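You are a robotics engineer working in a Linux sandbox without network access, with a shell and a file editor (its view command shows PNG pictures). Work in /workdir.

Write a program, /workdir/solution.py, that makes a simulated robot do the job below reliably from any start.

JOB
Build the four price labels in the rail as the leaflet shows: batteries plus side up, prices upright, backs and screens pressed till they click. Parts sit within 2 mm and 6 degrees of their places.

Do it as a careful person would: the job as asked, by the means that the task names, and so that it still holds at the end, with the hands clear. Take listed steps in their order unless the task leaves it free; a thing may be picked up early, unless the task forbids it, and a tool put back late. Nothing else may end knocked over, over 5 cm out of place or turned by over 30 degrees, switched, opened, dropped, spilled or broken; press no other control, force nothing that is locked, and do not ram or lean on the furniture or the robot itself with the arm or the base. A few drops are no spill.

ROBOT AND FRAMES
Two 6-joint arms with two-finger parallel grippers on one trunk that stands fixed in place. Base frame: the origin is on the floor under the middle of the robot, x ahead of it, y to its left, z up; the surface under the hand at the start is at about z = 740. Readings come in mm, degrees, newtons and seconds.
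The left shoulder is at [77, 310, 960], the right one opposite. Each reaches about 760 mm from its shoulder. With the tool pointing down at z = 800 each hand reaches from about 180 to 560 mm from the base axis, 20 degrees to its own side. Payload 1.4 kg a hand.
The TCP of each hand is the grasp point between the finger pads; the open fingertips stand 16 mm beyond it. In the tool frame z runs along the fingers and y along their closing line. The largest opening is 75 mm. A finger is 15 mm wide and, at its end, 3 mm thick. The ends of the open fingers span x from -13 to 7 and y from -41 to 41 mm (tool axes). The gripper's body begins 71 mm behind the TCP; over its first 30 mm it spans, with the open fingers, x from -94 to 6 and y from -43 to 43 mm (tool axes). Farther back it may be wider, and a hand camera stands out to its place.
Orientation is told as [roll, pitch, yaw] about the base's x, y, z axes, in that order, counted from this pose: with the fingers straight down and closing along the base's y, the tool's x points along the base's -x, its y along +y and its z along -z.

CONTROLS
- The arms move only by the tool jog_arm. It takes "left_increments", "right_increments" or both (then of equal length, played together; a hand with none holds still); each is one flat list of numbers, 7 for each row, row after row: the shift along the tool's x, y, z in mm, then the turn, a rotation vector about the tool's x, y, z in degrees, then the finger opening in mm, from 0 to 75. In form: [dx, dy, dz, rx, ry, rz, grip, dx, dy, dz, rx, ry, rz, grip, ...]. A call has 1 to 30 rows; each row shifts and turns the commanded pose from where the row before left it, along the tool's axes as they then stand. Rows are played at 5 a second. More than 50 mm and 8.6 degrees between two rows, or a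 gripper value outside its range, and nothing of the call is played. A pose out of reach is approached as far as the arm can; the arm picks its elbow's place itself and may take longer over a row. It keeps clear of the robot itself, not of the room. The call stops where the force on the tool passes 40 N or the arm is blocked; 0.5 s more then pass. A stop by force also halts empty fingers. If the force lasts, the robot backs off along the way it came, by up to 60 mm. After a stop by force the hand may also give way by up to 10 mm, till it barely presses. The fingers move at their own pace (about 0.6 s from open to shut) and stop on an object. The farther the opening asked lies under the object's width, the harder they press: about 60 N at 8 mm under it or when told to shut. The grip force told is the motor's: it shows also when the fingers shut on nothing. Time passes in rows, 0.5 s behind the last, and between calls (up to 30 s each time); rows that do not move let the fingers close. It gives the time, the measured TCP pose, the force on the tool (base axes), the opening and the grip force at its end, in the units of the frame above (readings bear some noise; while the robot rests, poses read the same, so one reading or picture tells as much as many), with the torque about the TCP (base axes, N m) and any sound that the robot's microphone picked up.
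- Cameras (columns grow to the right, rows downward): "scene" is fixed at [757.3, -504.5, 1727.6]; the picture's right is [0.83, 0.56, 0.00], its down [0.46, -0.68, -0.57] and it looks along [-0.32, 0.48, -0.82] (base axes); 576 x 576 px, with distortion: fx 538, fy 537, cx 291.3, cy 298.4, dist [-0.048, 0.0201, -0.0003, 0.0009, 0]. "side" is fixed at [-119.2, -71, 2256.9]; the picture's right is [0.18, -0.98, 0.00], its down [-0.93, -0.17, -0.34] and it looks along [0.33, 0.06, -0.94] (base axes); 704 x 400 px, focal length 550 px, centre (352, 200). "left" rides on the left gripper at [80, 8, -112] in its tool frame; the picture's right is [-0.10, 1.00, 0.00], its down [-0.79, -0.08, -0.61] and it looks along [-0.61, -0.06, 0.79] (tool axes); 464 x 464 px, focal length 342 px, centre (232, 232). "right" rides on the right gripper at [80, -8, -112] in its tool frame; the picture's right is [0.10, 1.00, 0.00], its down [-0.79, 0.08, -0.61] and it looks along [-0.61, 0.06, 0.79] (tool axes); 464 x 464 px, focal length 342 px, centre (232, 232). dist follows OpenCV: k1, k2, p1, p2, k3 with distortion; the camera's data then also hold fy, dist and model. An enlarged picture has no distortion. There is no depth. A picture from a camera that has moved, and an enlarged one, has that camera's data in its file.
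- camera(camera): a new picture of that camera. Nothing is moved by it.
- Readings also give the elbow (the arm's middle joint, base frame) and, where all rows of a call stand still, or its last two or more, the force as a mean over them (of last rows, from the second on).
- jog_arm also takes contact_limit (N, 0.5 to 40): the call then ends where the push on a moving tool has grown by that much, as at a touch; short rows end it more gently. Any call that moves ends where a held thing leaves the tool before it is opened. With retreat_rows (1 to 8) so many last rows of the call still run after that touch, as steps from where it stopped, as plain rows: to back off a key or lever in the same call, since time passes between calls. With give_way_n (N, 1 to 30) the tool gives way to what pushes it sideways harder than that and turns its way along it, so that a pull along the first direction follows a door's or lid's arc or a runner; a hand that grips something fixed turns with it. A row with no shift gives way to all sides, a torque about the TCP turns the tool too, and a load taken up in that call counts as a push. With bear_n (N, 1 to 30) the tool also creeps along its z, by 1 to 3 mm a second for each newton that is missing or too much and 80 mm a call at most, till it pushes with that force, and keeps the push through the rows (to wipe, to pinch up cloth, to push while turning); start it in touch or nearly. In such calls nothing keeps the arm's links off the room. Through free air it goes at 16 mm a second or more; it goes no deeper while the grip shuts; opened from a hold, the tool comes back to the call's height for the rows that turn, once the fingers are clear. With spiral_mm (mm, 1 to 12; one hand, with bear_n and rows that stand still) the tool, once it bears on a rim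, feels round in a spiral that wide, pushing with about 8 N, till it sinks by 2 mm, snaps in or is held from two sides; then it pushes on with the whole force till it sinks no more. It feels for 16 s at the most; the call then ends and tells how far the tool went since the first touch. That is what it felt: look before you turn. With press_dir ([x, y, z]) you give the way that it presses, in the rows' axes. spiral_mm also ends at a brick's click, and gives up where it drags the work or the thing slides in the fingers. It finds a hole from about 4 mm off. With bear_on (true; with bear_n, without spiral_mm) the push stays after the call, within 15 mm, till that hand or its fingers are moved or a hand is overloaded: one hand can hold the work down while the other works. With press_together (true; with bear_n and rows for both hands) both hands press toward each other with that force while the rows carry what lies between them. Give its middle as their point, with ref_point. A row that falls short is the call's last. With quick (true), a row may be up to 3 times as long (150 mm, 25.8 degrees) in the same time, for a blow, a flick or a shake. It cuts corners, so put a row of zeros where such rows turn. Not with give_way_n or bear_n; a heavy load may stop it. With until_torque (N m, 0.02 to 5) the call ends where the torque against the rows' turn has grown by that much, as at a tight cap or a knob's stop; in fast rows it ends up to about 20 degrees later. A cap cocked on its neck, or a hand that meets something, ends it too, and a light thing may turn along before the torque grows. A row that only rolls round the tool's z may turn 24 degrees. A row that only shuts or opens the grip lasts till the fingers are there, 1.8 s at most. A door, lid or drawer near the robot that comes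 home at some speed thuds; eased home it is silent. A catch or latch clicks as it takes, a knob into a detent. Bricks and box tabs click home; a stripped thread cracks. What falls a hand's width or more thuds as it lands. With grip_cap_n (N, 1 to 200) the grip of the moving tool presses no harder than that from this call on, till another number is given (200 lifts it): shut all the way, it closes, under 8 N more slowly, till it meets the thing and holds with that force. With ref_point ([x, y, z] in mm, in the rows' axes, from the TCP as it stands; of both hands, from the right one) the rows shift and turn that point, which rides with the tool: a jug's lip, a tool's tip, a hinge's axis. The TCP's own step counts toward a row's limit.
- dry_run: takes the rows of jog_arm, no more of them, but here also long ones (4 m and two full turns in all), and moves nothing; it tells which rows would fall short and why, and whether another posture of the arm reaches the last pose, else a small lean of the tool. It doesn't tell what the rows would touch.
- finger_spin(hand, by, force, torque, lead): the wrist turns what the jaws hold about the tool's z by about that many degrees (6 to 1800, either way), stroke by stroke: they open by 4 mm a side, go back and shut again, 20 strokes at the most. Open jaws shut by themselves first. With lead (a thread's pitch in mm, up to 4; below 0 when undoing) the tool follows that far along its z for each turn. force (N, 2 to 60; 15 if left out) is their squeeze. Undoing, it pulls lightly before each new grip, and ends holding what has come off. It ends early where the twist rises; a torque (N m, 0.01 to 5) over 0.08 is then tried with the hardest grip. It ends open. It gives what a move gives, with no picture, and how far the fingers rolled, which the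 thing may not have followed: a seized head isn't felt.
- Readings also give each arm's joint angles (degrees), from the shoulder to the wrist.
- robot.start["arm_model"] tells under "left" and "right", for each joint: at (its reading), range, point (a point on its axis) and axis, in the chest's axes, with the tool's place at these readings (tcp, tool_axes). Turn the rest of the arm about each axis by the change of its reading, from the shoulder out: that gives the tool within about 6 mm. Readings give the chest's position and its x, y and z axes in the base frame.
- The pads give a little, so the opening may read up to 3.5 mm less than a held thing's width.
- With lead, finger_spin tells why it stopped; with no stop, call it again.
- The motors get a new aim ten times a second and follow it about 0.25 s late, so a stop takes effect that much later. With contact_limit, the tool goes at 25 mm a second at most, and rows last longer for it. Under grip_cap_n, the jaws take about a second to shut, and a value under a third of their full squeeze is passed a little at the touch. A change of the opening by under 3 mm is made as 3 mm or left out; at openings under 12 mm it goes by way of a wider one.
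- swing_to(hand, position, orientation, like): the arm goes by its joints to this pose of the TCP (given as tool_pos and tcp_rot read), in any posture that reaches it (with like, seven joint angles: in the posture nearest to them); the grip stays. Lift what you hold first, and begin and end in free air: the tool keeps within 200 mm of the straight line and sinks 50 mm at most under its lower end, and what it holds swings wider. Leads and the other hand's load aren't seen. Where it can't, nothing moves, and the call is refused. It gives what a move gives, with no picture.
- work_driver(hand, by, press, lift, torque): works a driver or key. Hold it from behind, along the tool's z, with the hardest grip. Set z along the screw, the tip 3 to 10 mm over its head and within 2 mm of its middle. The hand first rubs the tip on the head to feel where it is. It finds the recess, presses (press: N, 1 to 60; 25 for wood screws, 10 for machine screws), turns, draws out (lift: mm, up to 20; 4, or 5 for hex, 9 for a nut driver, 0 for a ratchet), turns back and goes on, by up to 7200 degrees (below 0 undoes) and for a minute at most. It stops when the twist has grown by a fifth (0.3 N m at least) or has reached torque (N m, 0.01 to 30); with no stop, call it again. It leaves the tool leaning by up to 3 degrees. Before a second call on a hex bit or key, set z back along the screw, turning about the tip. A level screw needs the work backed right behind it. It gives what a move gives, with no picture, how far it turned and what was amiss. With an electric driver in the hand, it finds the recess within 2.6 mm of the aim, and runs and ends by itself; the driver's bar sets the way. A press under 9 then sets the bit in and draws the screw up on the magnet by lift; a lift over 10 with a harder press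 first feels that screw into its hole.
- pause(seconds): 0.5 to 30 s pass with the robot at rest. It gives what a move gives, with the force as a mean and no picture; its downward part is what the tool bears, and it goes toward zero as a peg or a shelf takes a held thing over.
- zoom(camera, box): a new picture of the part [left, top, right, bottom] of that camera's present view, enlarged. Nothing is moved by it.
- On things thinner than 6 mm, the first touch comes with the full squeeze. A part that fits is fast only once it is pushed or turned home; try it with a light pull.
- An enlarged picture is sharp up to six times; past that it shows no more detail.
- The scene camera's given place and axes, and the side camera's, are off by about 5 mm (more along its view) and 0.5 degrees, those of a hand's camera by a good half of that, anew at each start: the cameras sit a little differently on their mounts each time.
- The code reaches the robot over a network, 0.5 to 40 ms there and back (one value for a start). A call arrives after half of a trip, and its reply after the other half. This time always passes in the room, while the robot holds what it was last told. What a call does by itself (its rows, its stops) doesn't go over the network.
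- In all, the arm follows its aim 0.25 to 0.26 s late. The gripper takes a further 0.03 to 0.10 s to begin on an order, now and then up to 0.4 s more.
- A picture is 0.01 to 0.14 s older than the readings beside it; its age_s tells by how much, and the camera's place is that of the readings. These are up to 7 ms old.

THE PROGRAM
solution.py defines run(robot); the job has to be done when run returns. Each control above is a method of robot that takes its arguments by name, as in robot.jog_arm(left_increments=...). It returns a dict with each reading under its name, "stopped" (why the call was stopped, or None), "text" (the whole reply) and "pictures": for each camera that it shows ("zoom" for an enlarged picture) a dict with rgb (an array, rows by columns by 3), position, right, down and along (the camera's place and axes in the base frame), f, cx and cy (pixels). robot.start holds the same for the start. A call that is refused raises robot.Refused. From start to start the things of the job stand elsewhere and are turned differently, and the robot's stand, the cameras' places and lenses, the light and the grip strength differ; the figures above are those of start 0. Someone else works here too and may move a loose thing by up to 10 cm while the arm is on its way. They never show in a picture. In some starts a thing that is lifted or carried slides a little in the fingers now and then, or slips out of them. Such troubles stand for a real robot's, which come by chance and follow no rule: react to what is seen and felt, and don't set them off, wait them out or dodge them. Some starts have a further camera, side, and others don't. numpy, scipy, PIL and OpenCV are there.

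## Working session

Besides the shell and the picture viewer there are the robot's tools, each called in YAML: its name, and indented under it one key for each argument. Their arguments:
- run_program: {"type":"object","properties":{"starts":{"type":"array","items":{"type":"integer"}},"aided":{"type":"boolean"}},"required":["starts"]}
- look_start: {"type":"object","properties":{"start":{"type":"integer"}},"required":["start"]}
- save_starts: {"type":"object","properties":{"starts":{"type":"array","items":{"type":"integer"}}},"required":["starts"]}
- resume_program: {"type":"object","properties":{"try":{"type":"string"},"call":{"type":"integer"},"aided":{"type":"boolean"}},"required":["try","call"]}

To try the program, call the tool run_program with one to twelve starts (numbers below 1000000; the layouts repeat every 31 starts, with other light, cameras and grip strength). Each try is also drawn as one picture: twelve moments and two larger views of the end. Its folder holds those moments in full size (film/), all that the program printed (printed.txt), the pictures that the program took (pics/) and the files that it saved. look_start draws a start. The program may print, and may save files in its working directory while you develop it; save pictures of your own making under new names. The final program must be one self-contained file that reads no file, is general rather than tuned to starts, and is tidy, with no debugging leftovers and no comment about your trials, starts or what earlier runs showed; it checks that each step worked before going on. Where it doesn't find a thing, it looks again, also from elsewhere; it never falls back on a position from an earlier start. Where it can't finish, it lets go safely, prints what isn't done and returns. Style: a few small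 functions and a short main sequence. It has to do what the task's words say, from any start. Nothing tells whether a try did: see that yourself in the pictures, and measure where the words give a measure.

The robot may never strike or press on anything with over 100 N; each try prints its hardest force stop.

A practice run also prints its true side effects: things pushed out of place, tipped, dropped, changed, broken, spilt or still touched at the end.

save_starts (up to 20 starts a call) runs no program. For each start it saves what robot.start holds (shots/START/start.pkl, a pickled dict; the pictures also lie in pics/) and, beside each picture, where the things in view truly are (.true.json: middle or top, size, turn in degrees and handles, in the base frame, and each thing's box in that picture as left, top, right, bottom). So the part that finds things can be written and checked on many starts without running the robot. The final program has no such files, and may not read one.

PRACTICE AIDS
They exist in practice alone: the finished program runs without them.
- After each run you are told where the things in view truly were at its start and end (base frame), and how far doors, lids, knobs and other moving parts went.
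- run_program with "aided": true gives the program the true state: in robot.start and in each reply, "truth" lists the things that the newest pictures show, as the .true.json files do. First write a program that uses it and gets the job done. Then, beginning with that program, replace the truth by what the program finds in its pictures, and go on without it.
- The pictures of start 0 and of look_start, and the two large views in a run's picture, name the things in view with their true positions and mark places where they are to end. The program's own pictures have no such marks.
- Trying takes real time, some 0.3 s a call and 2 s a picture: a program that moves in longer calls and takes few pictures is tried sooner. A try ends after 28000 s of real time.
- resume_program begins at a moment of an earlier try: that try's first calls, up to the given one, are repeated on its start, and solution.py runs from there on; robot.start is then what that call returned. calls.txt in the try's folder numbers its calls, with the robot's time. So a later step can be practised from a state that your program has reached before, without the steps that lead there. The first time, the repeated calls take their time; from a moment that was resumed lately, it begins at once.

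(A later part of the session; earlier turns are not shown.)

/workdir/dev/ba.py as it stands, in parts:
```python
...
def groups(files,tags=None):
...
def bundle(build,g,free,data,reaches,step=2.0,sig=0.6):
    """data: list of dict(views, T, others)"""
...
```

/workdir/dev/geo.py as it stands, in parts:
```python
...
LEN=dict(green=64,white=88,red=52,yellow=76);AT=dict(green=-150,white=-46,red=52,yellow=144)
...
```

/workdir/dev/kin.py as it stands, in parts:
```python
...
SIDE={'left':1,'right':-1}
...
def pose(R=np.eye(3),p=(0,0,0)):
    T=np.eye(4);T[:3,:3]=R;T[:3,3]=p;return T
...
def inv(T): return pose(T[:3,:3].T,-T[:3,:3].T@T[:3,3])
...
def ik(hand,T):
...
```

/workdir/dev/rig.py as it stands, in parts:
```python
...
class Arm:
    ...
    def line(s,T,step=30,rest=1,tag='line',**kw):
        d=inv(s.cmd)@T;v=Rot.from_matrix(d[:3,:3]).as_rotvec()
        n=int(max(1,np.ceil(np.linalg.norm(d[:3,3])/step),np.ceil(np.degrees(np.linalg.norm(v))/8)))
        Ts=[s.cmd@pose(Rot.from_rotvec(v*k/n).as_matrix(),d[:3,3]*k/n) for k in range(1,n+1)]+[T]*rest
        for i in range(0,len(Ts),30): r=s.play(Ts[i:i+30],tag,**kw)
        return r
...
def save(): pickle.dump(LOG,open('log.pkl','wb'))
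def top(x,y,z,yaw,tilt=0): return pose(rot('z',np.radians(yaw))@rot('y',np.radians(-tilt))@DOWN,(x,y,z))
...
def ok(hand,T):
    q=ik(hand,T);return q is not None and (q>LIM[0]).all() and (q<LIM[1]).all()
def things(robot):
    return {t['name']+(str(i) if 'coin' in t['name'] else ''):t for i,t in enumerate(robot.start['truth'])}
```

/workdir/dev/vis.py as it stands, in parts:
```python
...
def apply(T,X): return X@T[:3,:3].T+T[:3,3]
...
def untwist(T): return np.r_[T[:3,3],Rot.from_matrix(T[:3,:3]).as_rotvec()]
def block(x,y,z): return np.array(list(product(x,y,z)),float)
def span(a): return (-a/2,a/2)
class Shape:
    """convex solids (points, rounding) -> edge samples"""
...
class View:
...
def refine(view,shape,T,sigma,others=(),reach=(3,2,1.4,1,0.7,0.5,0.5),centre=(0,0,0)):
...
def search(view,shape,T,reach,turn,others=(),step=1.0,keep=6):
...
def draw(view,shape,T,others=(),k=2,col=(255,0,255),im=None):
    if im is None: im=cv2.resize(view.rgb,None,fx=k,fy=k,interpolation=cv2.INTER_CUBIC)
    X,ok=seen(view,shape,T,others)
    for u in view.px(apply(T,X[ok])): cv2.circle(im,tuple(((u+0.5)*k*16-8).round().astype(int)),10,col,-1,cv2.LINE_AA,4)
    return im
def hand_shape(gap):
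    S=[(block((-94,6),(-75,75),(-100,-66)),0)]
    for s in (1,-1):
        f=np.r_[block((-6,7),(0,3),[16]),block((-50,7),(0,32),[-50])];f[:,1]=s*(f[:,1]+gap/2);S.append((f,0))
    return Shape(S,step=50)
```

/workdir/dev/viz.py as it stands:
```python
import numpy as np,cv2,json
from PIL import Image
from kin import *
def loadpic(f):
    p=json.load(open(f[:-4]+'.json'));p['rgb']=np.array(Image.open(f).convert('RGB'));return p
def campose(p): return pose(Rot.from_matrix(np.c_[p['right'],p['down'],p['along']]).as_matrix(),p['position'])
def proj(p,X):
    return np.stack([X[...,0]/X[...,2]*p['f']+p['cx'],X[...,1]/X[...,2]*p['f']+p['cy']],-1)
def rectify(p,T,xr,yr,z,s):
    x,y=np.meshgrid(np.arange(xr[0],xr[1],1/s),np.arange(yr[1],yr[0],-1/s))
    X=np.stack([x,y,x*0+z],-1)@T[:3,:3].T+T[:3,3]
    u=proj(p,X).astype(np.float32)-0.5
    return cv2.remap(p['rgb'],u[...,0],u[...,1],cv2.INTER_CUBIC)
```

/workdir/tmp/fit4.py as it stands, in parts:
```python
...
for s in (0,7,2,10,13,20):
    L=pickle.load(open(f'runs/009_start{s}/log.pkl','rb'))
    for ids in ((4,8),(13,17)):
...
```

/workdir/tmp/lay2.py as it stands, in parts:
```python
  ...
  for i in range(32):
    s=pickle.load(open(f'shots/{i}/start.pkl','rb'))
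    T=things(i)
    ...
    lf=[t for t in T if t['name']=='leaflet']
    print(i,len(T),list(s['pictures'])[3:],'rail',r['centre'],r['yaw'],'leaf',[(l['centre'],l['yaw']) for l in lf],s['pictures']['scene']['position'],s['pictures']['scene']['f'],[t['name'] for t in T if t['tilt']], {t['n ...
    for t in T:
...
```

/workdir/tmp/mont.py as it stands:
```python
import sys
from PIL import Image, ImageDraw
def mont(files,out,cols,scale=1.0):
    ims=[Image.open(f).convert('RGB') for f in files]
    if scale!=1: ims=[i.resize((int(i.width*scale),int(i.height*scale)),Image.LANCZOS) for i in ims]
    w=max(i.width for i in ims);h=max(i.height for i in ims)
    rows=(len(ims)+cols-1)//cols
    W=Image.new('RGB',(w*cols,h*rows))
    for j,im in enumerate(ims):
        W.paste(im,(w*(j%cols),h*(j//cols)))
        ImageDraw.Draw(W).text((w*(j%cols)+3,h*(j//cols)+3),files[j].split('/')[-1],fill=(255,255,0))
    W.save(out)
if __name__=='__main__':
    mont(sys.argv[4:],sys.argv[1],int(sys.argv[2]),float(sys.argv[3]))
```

View /workdir/tmp/m.png

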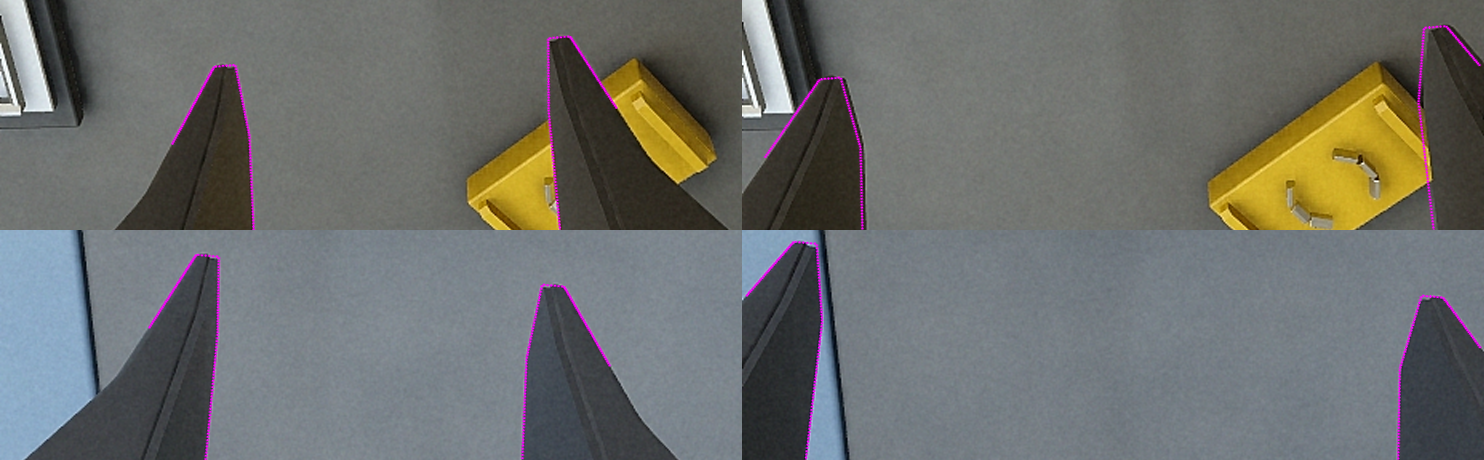

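```bash
cd /workdir; cat > tmp/reach.py <<'E'
import sys;sys.path.insert(0,'/workdir/dev');sys.path.insert(0,'tmp')
from rig import *
from geo import *
from lay2 import things
import collections
def good(h,x,y,z,yaw,tilt,up=35):
    for dz in (0,up):
        T=top(x,y,z+dz,yaw,tilt);q=ik(h,T)
        if q is None or not ok(h,T) or np.degrees(q[2])<32: return False
    return True
TIL=(0,10,20,30,40,-10,-20)
cnt=collections.Counter()
for i in range(31):
    T=things(i);D={t['name']:t for t in T};r=D['label rail'];a=np.radians(r['yaw']);u=np.array([np.cos(a),np.sin(a)])
    out=[]
    P={}
    for c in LEN:
        p=np.array(r['centre'][:2])+u*AT[c]
        P[c]=[(h,d,t) for t in TIL for h in SIDE for d in (0,180) if good(h,*p,785,r['yaw']+d,t)]
        for k in ('back','screen'):
            t_=D[f'{c} label {k}']
            pk=[(h,d,t) for t in TIL for h in SIDE for d in (0,180) if good(h,*t_['centre'][:2],758,t_['yaw']+d,t)]
            direct=[g for g in pk if g in P[c] or (k=='back' and (g[0],180-g[1],g[2]) in P[c])]
            s='D%d'%direct[0][2] if direct else 'R%d'%pk[0][2] if pk else 'X%d'%min(np.hypot(t_['centre'][0]-60,t_['centre'][1]-s*300) for s in (1,-1))
            out.append(c[0]+k[0]+':'+s);cnt[k,s[0],s[1:] if s[0]!='X' else '']+=1
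    bs=[]
    for b in T:
        if 'coin' in b['name']:
            o=[(h[0],t) for t in TIL for h in SIDE if any(good(h,*b['centre'][:2],775,y,t) for y in range(-180,180,10))]
            bs.append('%s%d'%o[0] if o else 'X')
    lf=D['leaflet'];b=D['battery board']
    print(i,' '.join(out),'| pl',[''.join('%s%d '%(h[0],min([abs(t) for hh,d,t in P[c] if hh==h])) for h in SIDE if any(g[0]==h for g in P[c])).strip() for c in LEN],bs)
print(sorted(cnt.items()))
E
python tmp/reach.py
```

```text
0 gb:D20 gs:R20 wb:D30 ws:D0 rb:D0 rs:D40 yb:D0 ys:R0 | pl ['l20 r0', 'l0 r0', 'l0 r20', 'l0 r40'] ['l0', 'l0', 'l0', 'r0']
1 gb:D0 gs:D10 wb:D0 ws:R0 rb:D20 rs:D0 yb:D40 ys:R30 | pl ['l0 r20', 'l0 r0', 'l20 r0', 'l40 r0'] ['l0', 'l20', 'r20', 'r0']
2 gb:D0 gs:R0 wb:D0 ws:D0 rb:D0 rs:R0 yb:D10 ys:D0 | pl ['l0', 'l0 r30', 'l0 r10', 'l10 r0'] ['l0', 'l0', 'l20', 'r0']Traceback (most recent call last):
  File "/workdir/tmp/reach.py", line 31, in <module>
    lf=D['leaflet'];b=D['battery board']
       ~^^^^^^^^^^^
KeyError: 'leaflet'
```

```bash
cd /workdir; sed -i "s/    lf=D\['leaflet'\];b=D\['battery board'\]//; s/t_=D\[f'{c} label {k}'\]/t_=D.get(f'{c} label {k}')\n            if t_ is None: out.append(c[0]+k[0]+':?');continue/" tmp/reach.py; python tmp/reach.py
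cat > tmp/rel.py <<'E'
import sys;sys.path.insert(0,'/workdir/dev');sys.path.insert(0,'tmp')
from geo import *
from lay2 import things
np.set_printoptions(precision=0,suppress=True,linewidth=200)
def P(t): return pose(rot('z',np.radians(t['yaw'])),t['centre'])
def rim(t):
    a,b=t['size'][:2];u=np.linspace(-.5,.5,int(a/2));v=np.linspace(-.5,.5,int(b/2))
    return apply(P(t),np.r_[block(u*a,span(b),[0]),block(span(a),v*b,[0])])[:,:2]
for i in range(31):
    T=things(i);D={t['name']:t for t in T};r=D['label rail'];b=D['battery board'];lf=D.get('leaflet')
    gap=lambda a,b:np.linalg.norm(rim(a)[:,None]-rim(b),axis=2).min()
    parts=[t for t in T if 'back' in t['name'] or 'screen' in t['name']]
    print(i,'rail',r['centre'][:2],r['yaw'],'board',b['centre'][:2],b['yaw'],'leaf',lf and (lf['centre'][:2],lf['yaw']),'gaps: rb %d'%gap(r,b),'bl %d'%(gap(b,lf) if lf else -1),'pp %d'%min(gap(a,c) for a in parts for c in parts if a is not c),'pr %d'%min(gap(a,r) for a in parts),'pb %d'%min(gap(a,b) for a in parts),'pl %d'%(min(gap(a,lf) for a in parts) if lf else -1))
E
python tmp/rel.py
```

```text
0 gb:D20 gs:R20 wb:D30 ws:D0 rb:D0 rs:D40 yb:D0 ys:R0 | pl ['l20 r0', 'l0 r0', 'l0 r20', 'l0 r40'] ['l0', 'l0', 'l0', 'r0']
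1 gb:D0 gs:D10 wb:D0 ws:R0 rb:D20 rs:D0 yb:D40 ys:R30 | pl ['l0 r20', 'l0 r0', 'l20 r0', 'l40 r0'] ['l0', 'l20', 'r20', 'r0']
2 gb:D0 gs:R0 wb:D0 ws:D0 rb:D0 rs:R0 yb:D10 ys:D0 | pl ['l0', 'l0 r30', 'l0 r10', 'l10 r0'] ['l0', 'l0', 'l20', 'r0']
3 gb:D20 gs:D0 wb:D10 ws:R0 rb:D40 rs:D0 yb:R0 ys:D0 | pl ['l0 r30', 'l10 r10', 'l40 r0', 'r0'] ['l30', 'l30', 'r30', 'r30']
4 gb:D20 gs:D30 wb:D0 ws:D0 rb:D0 rs:D-20 yb:D10 ys:D0 | pl ['l20 r0', 'l0 r0', 'l0 r0', 'l0 r0'] ['l0', 'l20', 'l30', 'r20']
5 gb:D10 gs:D20 wb:D30 ws:D0 rb:D0 rs:D0 yb:D40 ys:X650 | pl ['l0 r20', 'l30 r0', 'r0', 'r0'] ['l30', 'r30', 'r20', 'r0']
6 gb:D10 gs:D0 wb:D30 ws:D0 rb:D0 rs:X586 yb:D10 ys:R0 | pl ['l10 r0', 'l0 r0', 'l0 r20', 'l0 r40'] ['l0', 'l0', 'l20', 'r0']
7 gb:D0 gs:D40 wb:D0 ws:D40 rb:D0 rs:D0 yb:D0 ys:D20 | pl ['l0 r40', 'l0 r20', 'l0 r0', 'l20 r0'] ['l0', 'l0', 'l20', 'l30']
8 gb:D0 gs:R10 wb:X680 ws:R0 rb:D0 rs:D0 yb:D20 ys:R0 | pl ['l0', 'l0 r40', 'l0 r20', 'l20 r0'] ['l0', 'l20', 'l30', 'l30']
9 gb:D0 gs:R20 wb:D10 ws:R0 rb:D40 rs:D0 yb:D30 ys:D0 | pl ['l0 r30', 'l0 r10', 'l10 r0', 'l30 r0'] ['l0', 'l20', 'r0', 'r0']
10 gb:X552 gs:R0 wb:D0 ws:D0 rb:D10 rs:D0 yb:D30 ys:D0 | pl ['l0 r0', 'l0 r0', 'l10 r0', 'l40 r0'] ['l0', 'r0', 'r0', 'r0']
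11 gb:D0 gs:D0 wb:D0 ws:R0 rb:D30 rs:D30 yb:D0 ys:R0 | pl ['l0', 'l0', 'l0 r30', 'l0 r10'] ['l0', 'l0', 'l0', 'l20']
12 gb:D0 gs:D0 wb:D0 ws:D20 rb:D0 rs:D0 yb:D10 ys:D0 | pl ['l0 r40', 'l0 r20', 'l0 r0', 'l20 r0'] ['l0', 'l0', 'l20', 'r0']
13 gb:D0 gs:X583 wb:D0 ws:D20 rb:D0 rs:D0 yb:R0 ys:D0 | pl ['l0 r40', 'l0 r20', 'l0 r0', 'l20 r0'] ['l0', 'l0', 'l0', 'l20']
14 gb:D30 gs:D10 wb:D10 ws:D30 rb:D30 rs:D0 yb:D10 ys:D10 | pl ['l0 r10', 'l10 r0', 'l30 r0', 'r0'] ['l30', 'r20', 'r0', 'r0']
15 gb:D0 gs:R0 wb:D10 ws:D10 rb:D40 rs:D0 yb:D0 ys:D30 | pl ['l0 r30', 'l10 r10', 'l40 r0', 'r0'] ['l0', 'l30', 'r20', 'r0']
16 gb:D10 gs:D0 wb:D10 ws:D10 rb:D0 rs:R0 yb:X613 ys:R40 | pl ['l10 r0', 'l0 r0', 'l0 r20', 'l0 r40'] ['l0', 'l20', 'l30', 'l40']
17 gb:D10 gs:R20 wb:D30 ws:D0 rb:R30 rs:D20 yb:R10 ys:D0 | pl ['l0 r20', 'l30 r0', 'r0', 'r0'] ['l30', 'r30', 'r20', 'r0']
18 gb:D0 gs:D40 wb:D10 ws:R0 rb:D30 rs:D0 yb:D0 ys:X658 | pl ['l0 r40', 'l10 r20', 'l30 r0', 'r0'] ['r30', 'r20', 'r0', 'r0']
19 gb:D0 gs:R30 wb:D0 ws:D0 rb:D30 rs:D0 yb:R0 ys:D0 | pl ['l0 r10', 'l0 r0', 'l30 r0', 'r0'] ['l0', 'l20', 'r0', 'r0']
20 gb:D0 gs:D0 wb:D0 ws:R0 rb:X597 rs:R0 yb:D20 ys:R0 | pl ['l0', 'l0 r30', 'l0 r0', 'l20 r0'] ['l0', 'l0', 'r0', 'r0']
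21 gb:D0 gs:D30 wb:D0 ws:D20 rb:D10 rs:R0 yb:D30 ys:R20 | pl ['l0 r30', 'l0 r10', 'l10 r0', 'l30 r0'] ['l0', 'l0', 'r0', 'r0']
22 gb:D0 gs:R0 wb:D0 ws:R0 rb:D0 rs:D0 yb:D30 ys:D40 | pl ['l0', 'l0 r30', 'l0 r0', 'l20 r0'] ['l0', 'l0', 'l0', 'l20']
23 gb:D0 gs:R0 wb:D0 ws:R0 rb:D30 rs:D0 yb:D0 ys:D30 | pl ['l0 r40', 'l0 r20', 'l0 r0', 'l20 r0'] ['l0', 'l0', 'l0', 'l20']
24 gb:R0 gs:D0 wb:D40 ws:X702 rb:D20 rs:D0 yb:D10 ys:D10 | pl ['r0', 'l40 r0', 'l20 r0', 'l0 r10'] ['l30', 'r20', 'r0', 'r0']
25 gb:D0 gs:D40 wb:D0 ws:D20 rb:D30 rs:D-20 yb:X666 ys:D0 | pl ['l0 r40', 'l0 r20', 'l30 r0', 'l40 r0'] ['l30', 'l40', 'r30', 'r30']
26 gb:D0 gs:R0 wb:D0 ws:D0 rb:D20 rs:D-10 yb:D40 ys:D0 | pl ['l0 r20', 'l0 r0', 'l20 r0', 'l40 r0'] ['l30', 'l30', 'r0', 'r0']
27 gb:D10 gs:D0 wb:D0 ws:D0 rb:D30 rs:R30 yb:D0 ys:D10 | pl ['l10 r0', 'l0 r0', 'l0 r0', 'l0 r10'] ['l0', 'l0', 'l0', 'r0']
28 gb:D0 gs:R0 wb:D0 ws:D30 rb:D0 rs:R0 yb:D10 ys:D0 | pl ['l0', 'l0 r30', 'l0 r10', 'l10 r0'] ['l0', 'l0', 'l20', 'r20']
29 gb:X582 gs:D40 wb:D0 ws:R0 rb:D20 rs:D0 yb:D0 ys:D30 | pl ['l0 r40', 'l0 r20', 'l20 r0', 'l40 r0'] ['l0', 'l20', 'l30', 'r30']
30 gb:D0 gs:D20 wb:D10 ws:R30 rb:D30 rs:D0 yb:D0 ys:D20 | pl ['l0 r20', 'l10 r0', 'l30 r0', 'r0'] ['l20', 'r0', 'r0', 'r0']
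[(('back', 'D', '0'), 58), (('back', 'D', '10'), 21), (('back', 'D', '20'), 9), (('back', 'D', '30'), 17), (('back', 'D', '40'), 7), (('back', 'R', '0'), 4), (('back', 'R', '10'), 1), (('back', 'R', '30'), 1), (('back', 'X', ''), 6), (('screen', 'D', '-10'), 1), (('screen', 'D', '-20'), 2), (('screen', 'D', '0'), 48), (('screen', 'D', '10'), 7), (('screen', 'D', '20'), 9), (('screen', 'D', '30'), 8), (('screen', 'D', '40'), 7), (('screen', 'R', '0'), 27), (('screen', 'R', '10'), 1), (('screen', 'R', '20'), 4), (('screen', 'R', '30'), 4), (('screen', 'R', '40'), 1), (('screen', 'X', ''), 5)]
0 rail [418.0, 57.0] 87.0 board [517.0, 69.0] -96.0 leaf ([686.0, 74.0], -91.0) gaps: rb 33 bl 43 pp 38 pr 51 pb 128 pl 38
1 rail [421.0, -58.0] -90.0 board [537.0, -18.0] -90.0 leaf ([696.0, -60.0], -82.0) gaps: rb 58 bl 19 pp 37 pr 38 pb 101 pl 58
2 rail [421.0, 92.0] -90.0 board [511.0, 28.0] -84.0 leaf ([698.0, 90.0], -81.0) gaps: rb 19 bl 73 pp 47 pr 19 pb 53 pl 36
3 rail [471.0, -58.0] -90.0 board [591.0, -5.0] -92.0 leaf None gaps: rb 57 bl -1 pp 50 pr 67 pb 89 pl -1
4 rail [307.0, -14.0] 107.0 board [552.0, 12.0] -88.0 leaf None gaps: rb 152 bl -1 pp 33 pr 59 pb 95 pl -1
5 rail [471.0, -108.0] -90.0 board [569.0, -78.0] -87.0 leaf None gaps: rb 33 bl -1 pp 28 pr 31 pb 46 pl -1
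6 rail [382.0, 69.0] 88.0 board [523.0, 26.0] -90.0 leaf ([677.0, 111.0], -83.0) gaps: rb 80 bl 33 pp 23 pr 76 pb 17 pl 70
7 rail [420.0, 54.0] -89.0 board [540.0, 66.0] -78.0 leaf ([714.0, 157.0], -96.0) gaps: rb 38 bl 14 pp 33 pr 25 pb 139 pl 104
8 rail [469.0, 97.0] -92.0 board [574.0, 88.0] -87.0 leaf ([736.0, 109.0], -97.0) gaps: rb 36 bl 22 pp 41 pr 41 pb 144 pl 79
9 rail [411.0, 17.0] -84.0 board [536.0, -36.0] -76.0 leaf None gaps: rb 43 bl -1 pp 30 pr 38 pb 67 pl -1
10 rail [345.0, -68.0] -68.0 board [504.0, -83.0] -90.0 leaf ([647.0, -14.0], -90.0) gaps: rb 38 bl 28 pp 25 pr 29 pb 101 pl 45
11 rail [429.0, 171.0] -87.0 board [530.0, 97.0] -93.0 leaf ([681.0, 80.0], -92.0) gaps: rb 26 bl 34 pp 56 pr 38 pb 54 pl 29
12 rail [415.0, 43.0] -91.0 board [532.0, 50.0] -103.0 leaf ([695.0, 6.0], -91.0) gaps: rb 33 bl 23 pp 58 pr 26 pb 32 pl 22
13 rail [415.0, 41.0] -92.0 board [513.0, 75.0] -89.0 leaf ([698.0, 64.0], -86.0) gaps: rb 32 bl 62 pp 92 pr 50 pb 83 pl 64
14 rail [418.0, -84.0] -86.0 board [555.0, -86.0] -91.0 leaf None gaps: rb 67 bl -1 pp 46 pr 45 pb 71 pl -1
15 rail [471.0, -58.0] -90.0 board [552.0, -10.0] -88.0 leaf ([746.0, -45.0], -90.0) gaps: rb 18 bl 75 pp 40 pr 20 pb 101 pl 32
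16 rail [401.0, 36.0] 79.0 board [583.0, 97.0] -79.0 leaf None gaps: rb 63 bl -1 pp 35 pr 52 pb 46 pl -1
17 rail [474.0, -102.0] -90.0 board [563.0, -68.0] -97.0 leaf None gaps: rb 15 bl -1 pp 48 pr 49 pb 98 pl -1
18 rail [475.0, -36.0] -91.0 board [568.0, -121.0] -90.0 leaf None gaps: rb 34 bl -1 pp 21 pr 39 pb 38 pl -1
19 rail [406.0, -84.0] -86.0 board [523.0, -16.0] -80.0 leaf None gaps: rb 50 bl -1 pp 54 pr 34 pb 33 pl -1
20 rail [428.0, 73.0] -92.0 board [515.0, -11.0] -92.0 leaf ([732.0, 17.0], -75.0) gaps: rb 31 bl 66 pp 22 pr 51 pb 92 pl 105
21 rail [421.0, -8.0] -90.0 board [504.0, 12.0] -89.0 leaf ([718.0, 41.0], -74.0) gaps: rb 22 bl 67 pp 29 pr 17 pb 103 pl 52
22 rail [432.0, 69.0] -90.0 board [509.0, 92.0] -90.0 leaf ([719.0, 17.0], -109.0) gaps: rb 19 bl 68 pp 47 pr 25 pb 82 pl 50
23 rail [422.0, 33.0] -89.0 board [527.0, 104.0] -79.0 leaf None gaps: rb 26 bl -1 pp 71 pr 34 pb 101 pl -1
24 rail [451.0, -102.0] 98.0 board [563.0, -107.0] -87.0 leaf None gaps: rb 41 bl -1 pp 39 pr 63 pb 144 pl -1
25 rail [471.0, -8.0] -90.0 board [598.0, -19.0] -95.0 leaf None gaps: rb 58 bl -1 pp 21 pr 31 pb 120 pl -1
26 rail [421.0, -58.0] -90.0 board [551.0, -59.0] -95.0 leaf None gaps: rb 61 bl -1 pp 26 pr 43 pb 120 pl -1
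27 rail [288.0, 14.0] 90.0 board [470.0, -9.0] -113.0 leaf None gaps: rb 76 bl -1 pp 46 pr 65 pb 63 pl -1
28 rail [406.0, 97.0] -83.0 board [537.0, 54.0] -86.0 leaf ([696.0, 118.0], -92.0) gaps: rb 60 bl 29 pp 22 pr 33 pb 100 pl 71
29 rail [466.0, -13.0] -92.0 board [572.0, 42.0] -81.0 leaf None gaps: rb 22 bl -1 pp 31 pr 21 pb 138 pl -1
30 rail [430.0, -75.0] -89.0 board [518.0, -87.0] -88.0 leaf None gaps: rb 27 bl -1 pp 36 pr 76 pb 172 pl -1
```

```bash
cd /workdir; python tmp/mont.py tmp/m.png 3 0.8 shots/0/pics/000_scene.png shots/3/pics/000_scene.png shots/24/pics/000_scene.png shots/0/pics/000_side.png shots/3/pics/000_side.png shots/24/pics/000_side.png; python - <<'E'
from PIL import Image
i=Image.open('/workdir/tmp/m.png');print(i.size);i.crop((0,0,i.width,int(i.height*0.86))).save('/workdir/tmp/m.png')
E
```

```text
(1689, 920)
```

View /workdir/tmp/m.png

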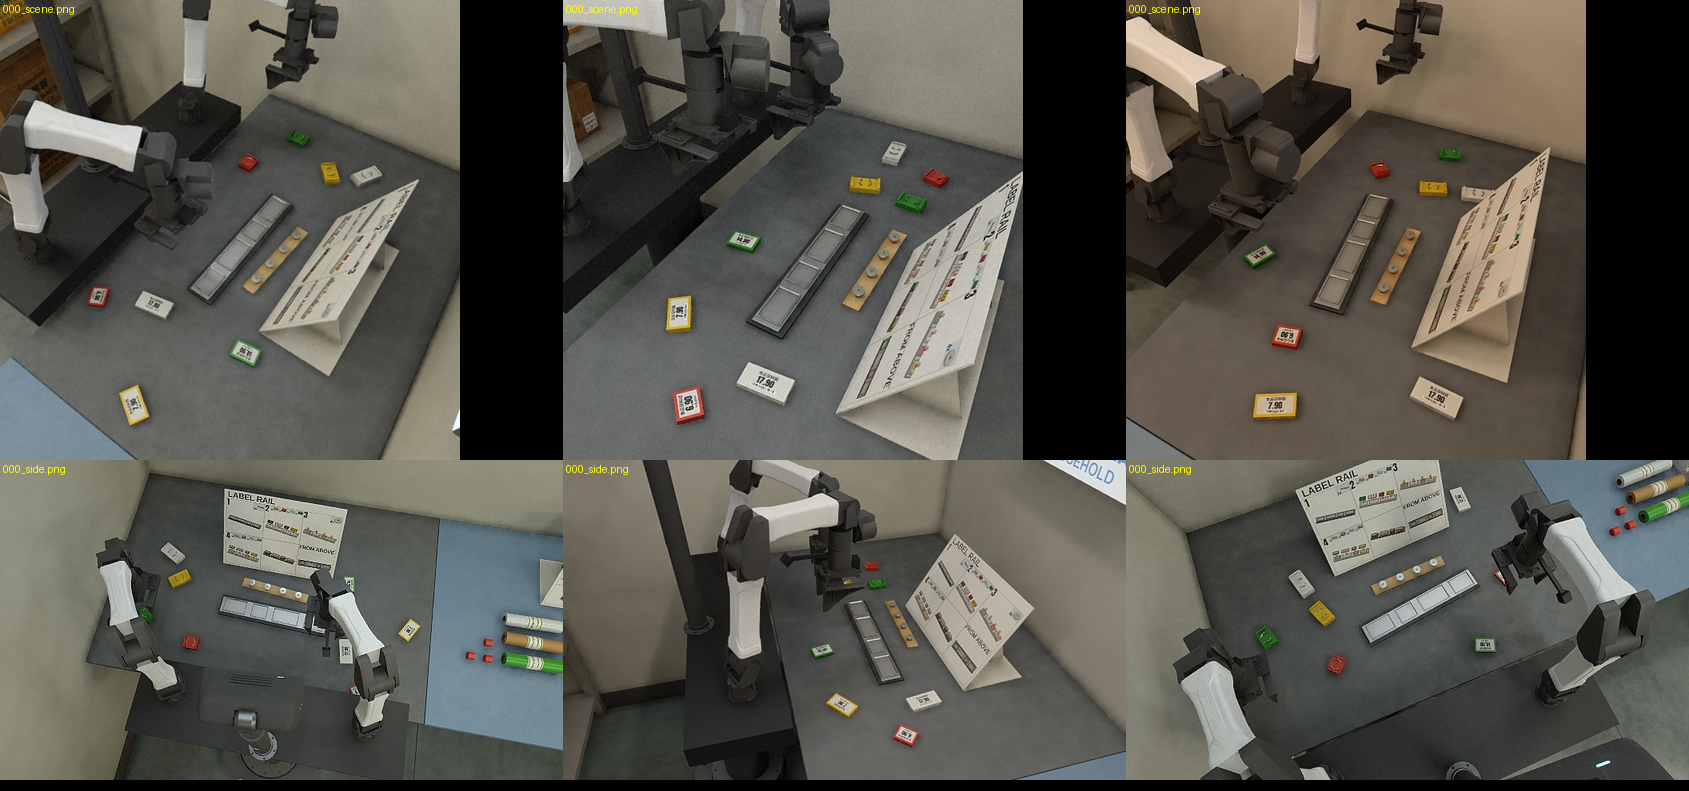

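```bash
cd /workdir; cat > tmp/rect.py <<'E'
import sys;sys.path.insert(0,'/workdir/dev');sys.path.insert(0,'tmp')
from viz import *
from lay2 import things
import pickle
def flat(p,z=740,s=0.25):
    y,x=np.meshgrid(np.arange(850,-750,-1/s),np.arange(1000,0,-1/s))
    X=np.stack([x,y,x*0+z],-1).reshape(-1,3);T=inv(campose(p));Y=X@T[:3,:3].T+T[:3,3]
    K=np.array([[p['f'],0,p['cx']],[0,p.get('fy',p['f']),p['cy']],[0,0,1]]);d=np.array(p.get('dist',[0]*5),float)
    if p.get('model')=='fisheye': u=cv2.fisheye.projectPoints(Y[None],np.zeros(3),np.zeros(3),K,d[:4])[0]
    else: u=cv2.projectPoints(Y,np.zeros(3),np.zeros(3),K,d)[0]
    u=u.reshape(*x.shape,2).astype(np.float32)
    return cv2.remap(p['rgb'],u[...,0],u[...,1],cv2.INTER_LINEAR)
rank=sorted(range(31),key=lambda i:-max(t['centre'][1] for t in things(i) if 'back' in t['name']))
print([(i,max(t['centre'][1] for t in things(i) if 'back' in t['name'])) for i in rank])
print([(i,min(t['centre'][1] for t in things(i) if 'screen' in t['name'])) for i in rank])
print([(i,min(t['centre'][0] for t in things(i) if 'label' in t['name'])) for i in rank])
ims=[]
for i in rank[:12]:
    P=pickle.load(open(f'shots/{i}/start.pkl','rb'))['pictures']
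    a,b=flat(P['side']),flat(P['scene']);im=np.where((a.sum(2)>0)[...,None],a,b).copy()
    for y in (600,700,-600): cv2.line(im,(int((850-y)/4),0),(int((850-y)/4),250),(255,0,255),1)
    cv2.putText(im,str(i),(3,14),0,.5,(255,255,0));ims.append(im)
Image.fromarray(np.vstack([np.hstack(ims[k:k+4]) for k in (0,4,8)])).save('tmp/m.png')
E
python tmp/rect.py
```

```text
[(2, 577.0), (22, 561.0), (6, 545.0), (7, 527.0), (0, 515.0), (11, 515.0), (8, 504.0), (16, 492.0), (12, 488.0), (21, 477.0), (13, 463.0), (4, 462.0), (25, 461.0), (26, 458.0), (23, 443.0), (27, 441.0), (19, 429.0), (28, 421.0), (3, 416.0), (15, 394.0), (29, 394.0), (17, 388.0), (24, 376.0), (20, 370.0), (9, 344.0), (30, 336.0), (1, 329.0), (10, 327.0), (14, 300.0), (5, 298.0), (18, 281.0)]
[(2, -340.0), (22, -269.0), (6, -352.0), (7, -401.0), (0, -437.0), (11, -361.0), (8, -321.0), (16, -335.0), (12, -373.0), (21, -424.0), (13, -427.0), (4, -478.0), (25, -489.0), (26, -498.0), (23, -358.0), (27, -420.0), (19, -394.0), (28, -278.0), (3, -444.0), (15, -388.0), (29, -429.0), (17, -540.0), (24, -528.0), (20, -356.0), (9, -328.0), (30, -535.0), (1, -455.0), (10, -518.0), (14, -435.0), (5, -490.0), (18, -404.0)]
[(2, 281.0), (22, 252.0), (6, 212.0), (7, 210.0), (0, 197.0), (11, 282.0), (8, 257.0), (16, 363.0), (12, 242.0), (21, 296.0), (13, 219.0), (4, 307.0), (25, 296.0), (26, 263.0), (23, 260.0), (27, 229.0), (19, 274.0), (28, 229.0), (3, 305.0), (15, 276.0), (29, 297.0), (17, 312.0), (24, 258.0), (20, 254.0), (9, 265.0), (30, 246.0), (1, 273.0), (10, 280.0), (14, 228.0), (5, 328.0), (18, 279.0)]
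```

View /workdir/tmp/m.png

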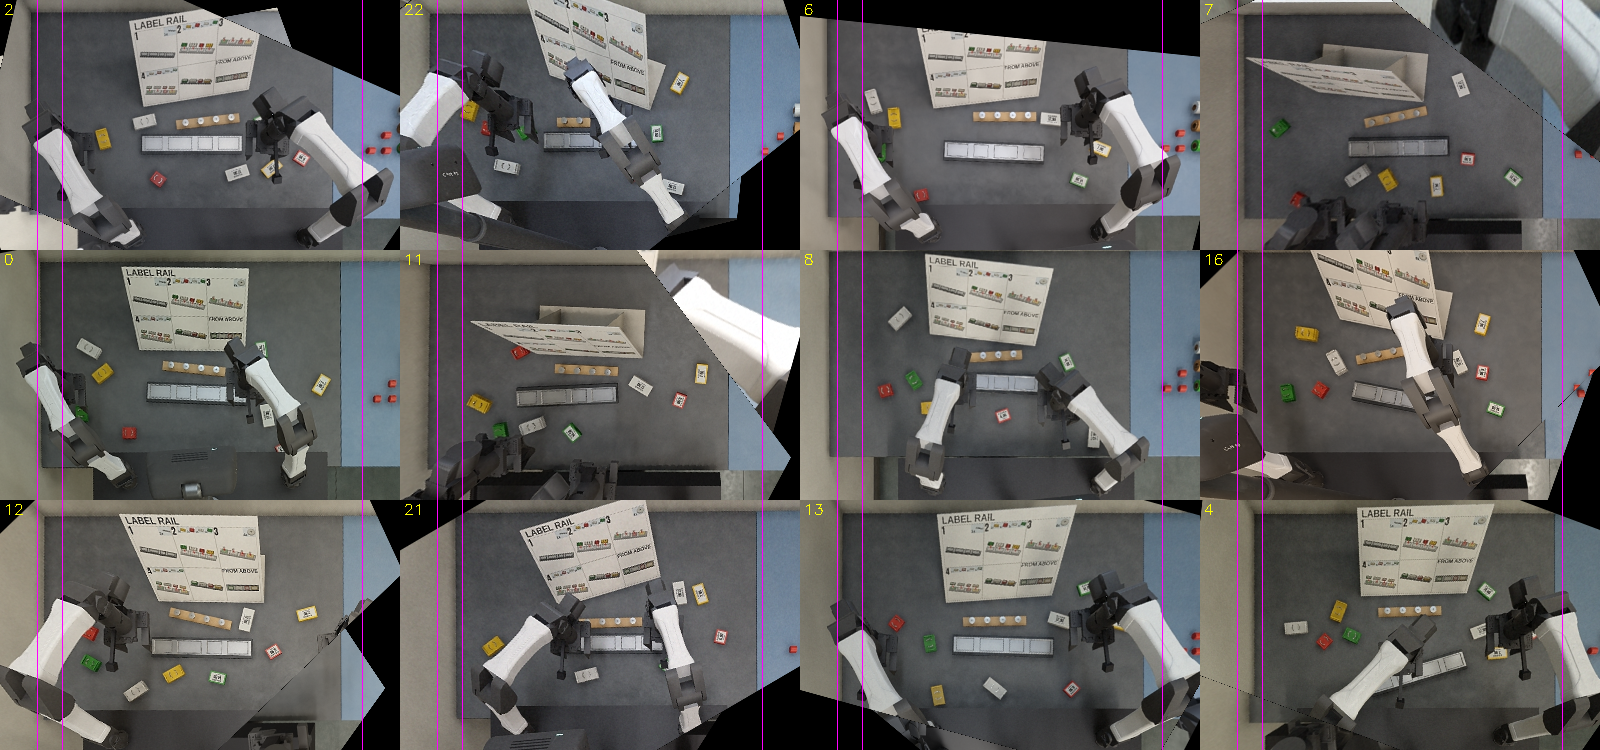

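```bash
cd /workdir; cat >> dev/geo.py <<'E'
def disc(r,z,x=0,n=24):
    a=np.arange(n)*2*np.pi/n
    return np.array([(x+r*np.cos(t),r*np.sin(t),h) for t in a for h in z])
def board_solids(g):
    return [(block(span(250),span(36),(0,g['h'])),g['r'])]+[(disc(g['pr'],(g['h'],17),x),0) for x in (-90,-30,30,90)]+[(disc(g['br'],(17,22),x),g['rr']) for x in (-90,-30,30,90)]
E
cat > tmp/fit5.py <<'E'
import sys;sys.path.insert(0,'/workdir/dev');sys.path.insert(0,'tmp')
from ba import *
import pickle
from lay2 import things
from PIL import Image
np.set_printoptions(precision=2,suppress=True,linewidth=200)
g=dict(h=7,r=1.5,pr=9,br=12,rr=0.3);sh=Shape(board_solids(g),1.5)
data=[]
for s in (0,2,13):
  t=[t for t in things(s) if t['name']=='battery board'][0]
  for grp in groups([f'runs/009_start{s}/log.pkl'],['coin battery%d'%i for i in range(9)]):
    e=grp[0];V=[View(x['pic']) for x in grp];oth=[(hand_shape(e['gap']),e['T'],5)]
    T0=pose(rot('z',np.radians(t['yaw'])),(*t['centre'][:2],740));c=apply(inv(T0),np.array(e['thing']['centre']))
    R=[refine(V[0],sh,T,[8,8,8,.07,.07,.07],oth,centre=c) for T in search(V[0],sh,T0,16,[-3,0,3],oth,step=1,keep=5)]
    T,q,_=max(R,key=lambda r:r[1]);print(round(q,2),untwist(inv(T0)@T)*[1,1,1,57,57,57])
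    data.append(dict(views=V,T=T,others=oth,e=e))
g=bundle(board_solids,g,list(g),data,[2.5,2,1.5,1,.8,.6,.5,.4,.3,.3],step=1.0)
sh=Shape(board_solids(g),.9)
ims=[draw(d['views'][-1],sh,d['T'],d['others'],k=1.1) for d in (data[0],data[6])]
g=dict(r=1,h=12,w=44,dl=0);build=lambda g:[(block(span(76+g['dl']),span(44),(0,g['h'])),g['r'])];sh=Shape(build(g),1.5);data=[]
for grp in groups([f'runs/009_start{s}/log.pkl' for s in (0,2,7,10,13,20)],['yellow label screen']):
    e=grp[0];V=[View(x['pic']) for x in grp];oth=[(hand_shape(e['gap']),e['T'],5)]
    t=e['thing'];T0=pose(rot('z',np.radians(t['yaw'])),(*t['centre'][:2],740))
    R=[refine(V[0],sh,T,[8,8,8,.07,.07,.07],oth,centre=(0,0,10)) for T in search(V[0],sh,T0,16,[-3,0,3],oth,step=1,keep=5)]
    T,q,_=max(R,key=lambda r:r[1]);print(round(q,2),untwist(inv(T0)@T)*[1,1,1,57,57,57])
    if q>.6: data.append(dict(views=V,T=T,others=oth,e=e))
g=bundle(build,g,['r','h','dl'],data,[1,.8,.6,.5,.4,.3,.3],step=1.0)
sh=Shape(build(g),.9);d=data[2];ims.append(draw(d['views'][-1],sh,d['T'],d['others'],k=1.1))
Image.fromarray(np.hstack(ims)).save('tmp/m.png')
E
python tmp/fit5.py
```

```text
0.77 [ 3.5   4.87 -3.26  1.89  1.1  -0.86]
0.73 [ 3.27  7.35 -2.55  2.45  0.28 -0.85]
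0.72 [ 4.99  8.37 -1.54  2.51 -0.17 -0.88]
0.79 [-2.28 -0.48 -1.43  0.24 -1.06  0.3 ]
0.88 [10.82 -2.64 -0.19  1.6  -1.06 -1.28]
0.88 [ 9.87  0.86 -0.33  1.86 -1.32 -0.97]
0.73 [-5.37 -2.35  3.57  1.52  1.23  2.53]
0.74 [-1.06 -3.54  4.57  1.33  0.85  2.31]
0.78 [-0.29 -2.79 -0.86 -0.88 -1.2   2.46]
0.83 [-2.48 -4.14 -3.54 -0.92 -1.62  2.73]
0.86 [-2.52 -7.28 -4.99  0.61 -1.65  2.71]
0.77 [-2.98  2.8   2.82 -0.13  0.95 -2.45]
2.5 0.926 {'h': 6.65, 'r': 0.03, 'pr': 8.41, 'br': 12.4, 'rr': 1.16}
2 0.957 {'h': 6.56, 'r': -0.21, 'pr': 8.33, 'br': 12.54, 'rr': 1.37}
1.5 0.970 {'h': 6.66, 'r': -0.15, 'pr': 8.36, 'br': 12.6, 'rr': 1.49}
1 0.980 {'h': 6.77, 'r': -0.04, 'pr': 8.41, 'br': 12.62, 'rr': 1.57}
0.8 0.984 {'h': 6.81, 'r': 0.02, 'pr': 8.43, 'br': 12.64, 'rr': 1.6}
0.6 0.989 {'h': 6.88, 'r': 0.16, 'pr': 8.45, 'br': 12.65, 'rr': 1.63}
0.5 0.997 {'h': 6.95, 'r': 0.3, 'pr': 8.47, 'br': 12.65, 'rr': 1.65}
0.4 1.001 {'h': 7.02, 'r': 0.44, 'pr': 8.49, 'br': 12.64, 'rr': 1.66}
0.3 1.001 {'h': 7.08, 'r': 0.54, 'pr': 8.51, 'br': 12.64, 'rr': 1.68}
0.3 0.998 {'h': 7.07, 'r': 0.52, 'pr': 8.52, 'br': 12.65, 'rr': 1.68}
0.97 [ 1.45 -0.24 -2.49  0.63 -0.75  0.15]
0.97 [ 2.3   1.14 -4.45  1.72 -0.94 -0.44]
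0.98 [ 2.02 -3.67  1.25 -0.53 -0.66  1.79]
0.97 [ 5.71  1.14  0.5  -0.61  0.28  1.34]
0.95 [-5.19 10.11  3.89  1.98  0.01 -0.68]
0.97 [-4.73  7.6   3.09  3.44  0.72 -0.43]
0.97 [ 2.15 -2.29  4.83 -0.57  3.04  0.82]
0.29 [-17.3   -4.47   1.45   0.31   0.68   0.35]
0.98 [-3.93 -0.54 -0.03 -0.28  0.26 -2.38]
0.98 [-1.91 -2.47 -0.92 -0.05  0.94 -2.71]
0.98 [ 2.3   4.31 -3.78  2.67 -0.4   2.17]
0.98 [-0.85  5.74 -6.29  3.67  0.48  2.26]
1 1.154 {'r': 0.83, 'h': 12.11, 'dl': -0.05}
0.8 1.157 {'r': 0.8, 'h': 12.09, 'dl': -0.04}
0.6 1.157 {'r': 0.78, 'h': 12.08, 'dl': -0.04}
0.5 1.157 {'r': 0.78, 'h': 12.08, 'dl': -0.04}
0.4 1.157 {'r': 0.78, 'h': 12.08, 'dl': -0.04}
0.3 1.157 {'r': 0.78, 'h': 12.08, 'dl': -0.04}
0.3 1.157 {'r': 0.78, 'h': 12.08, 'dl': -0.04}
```

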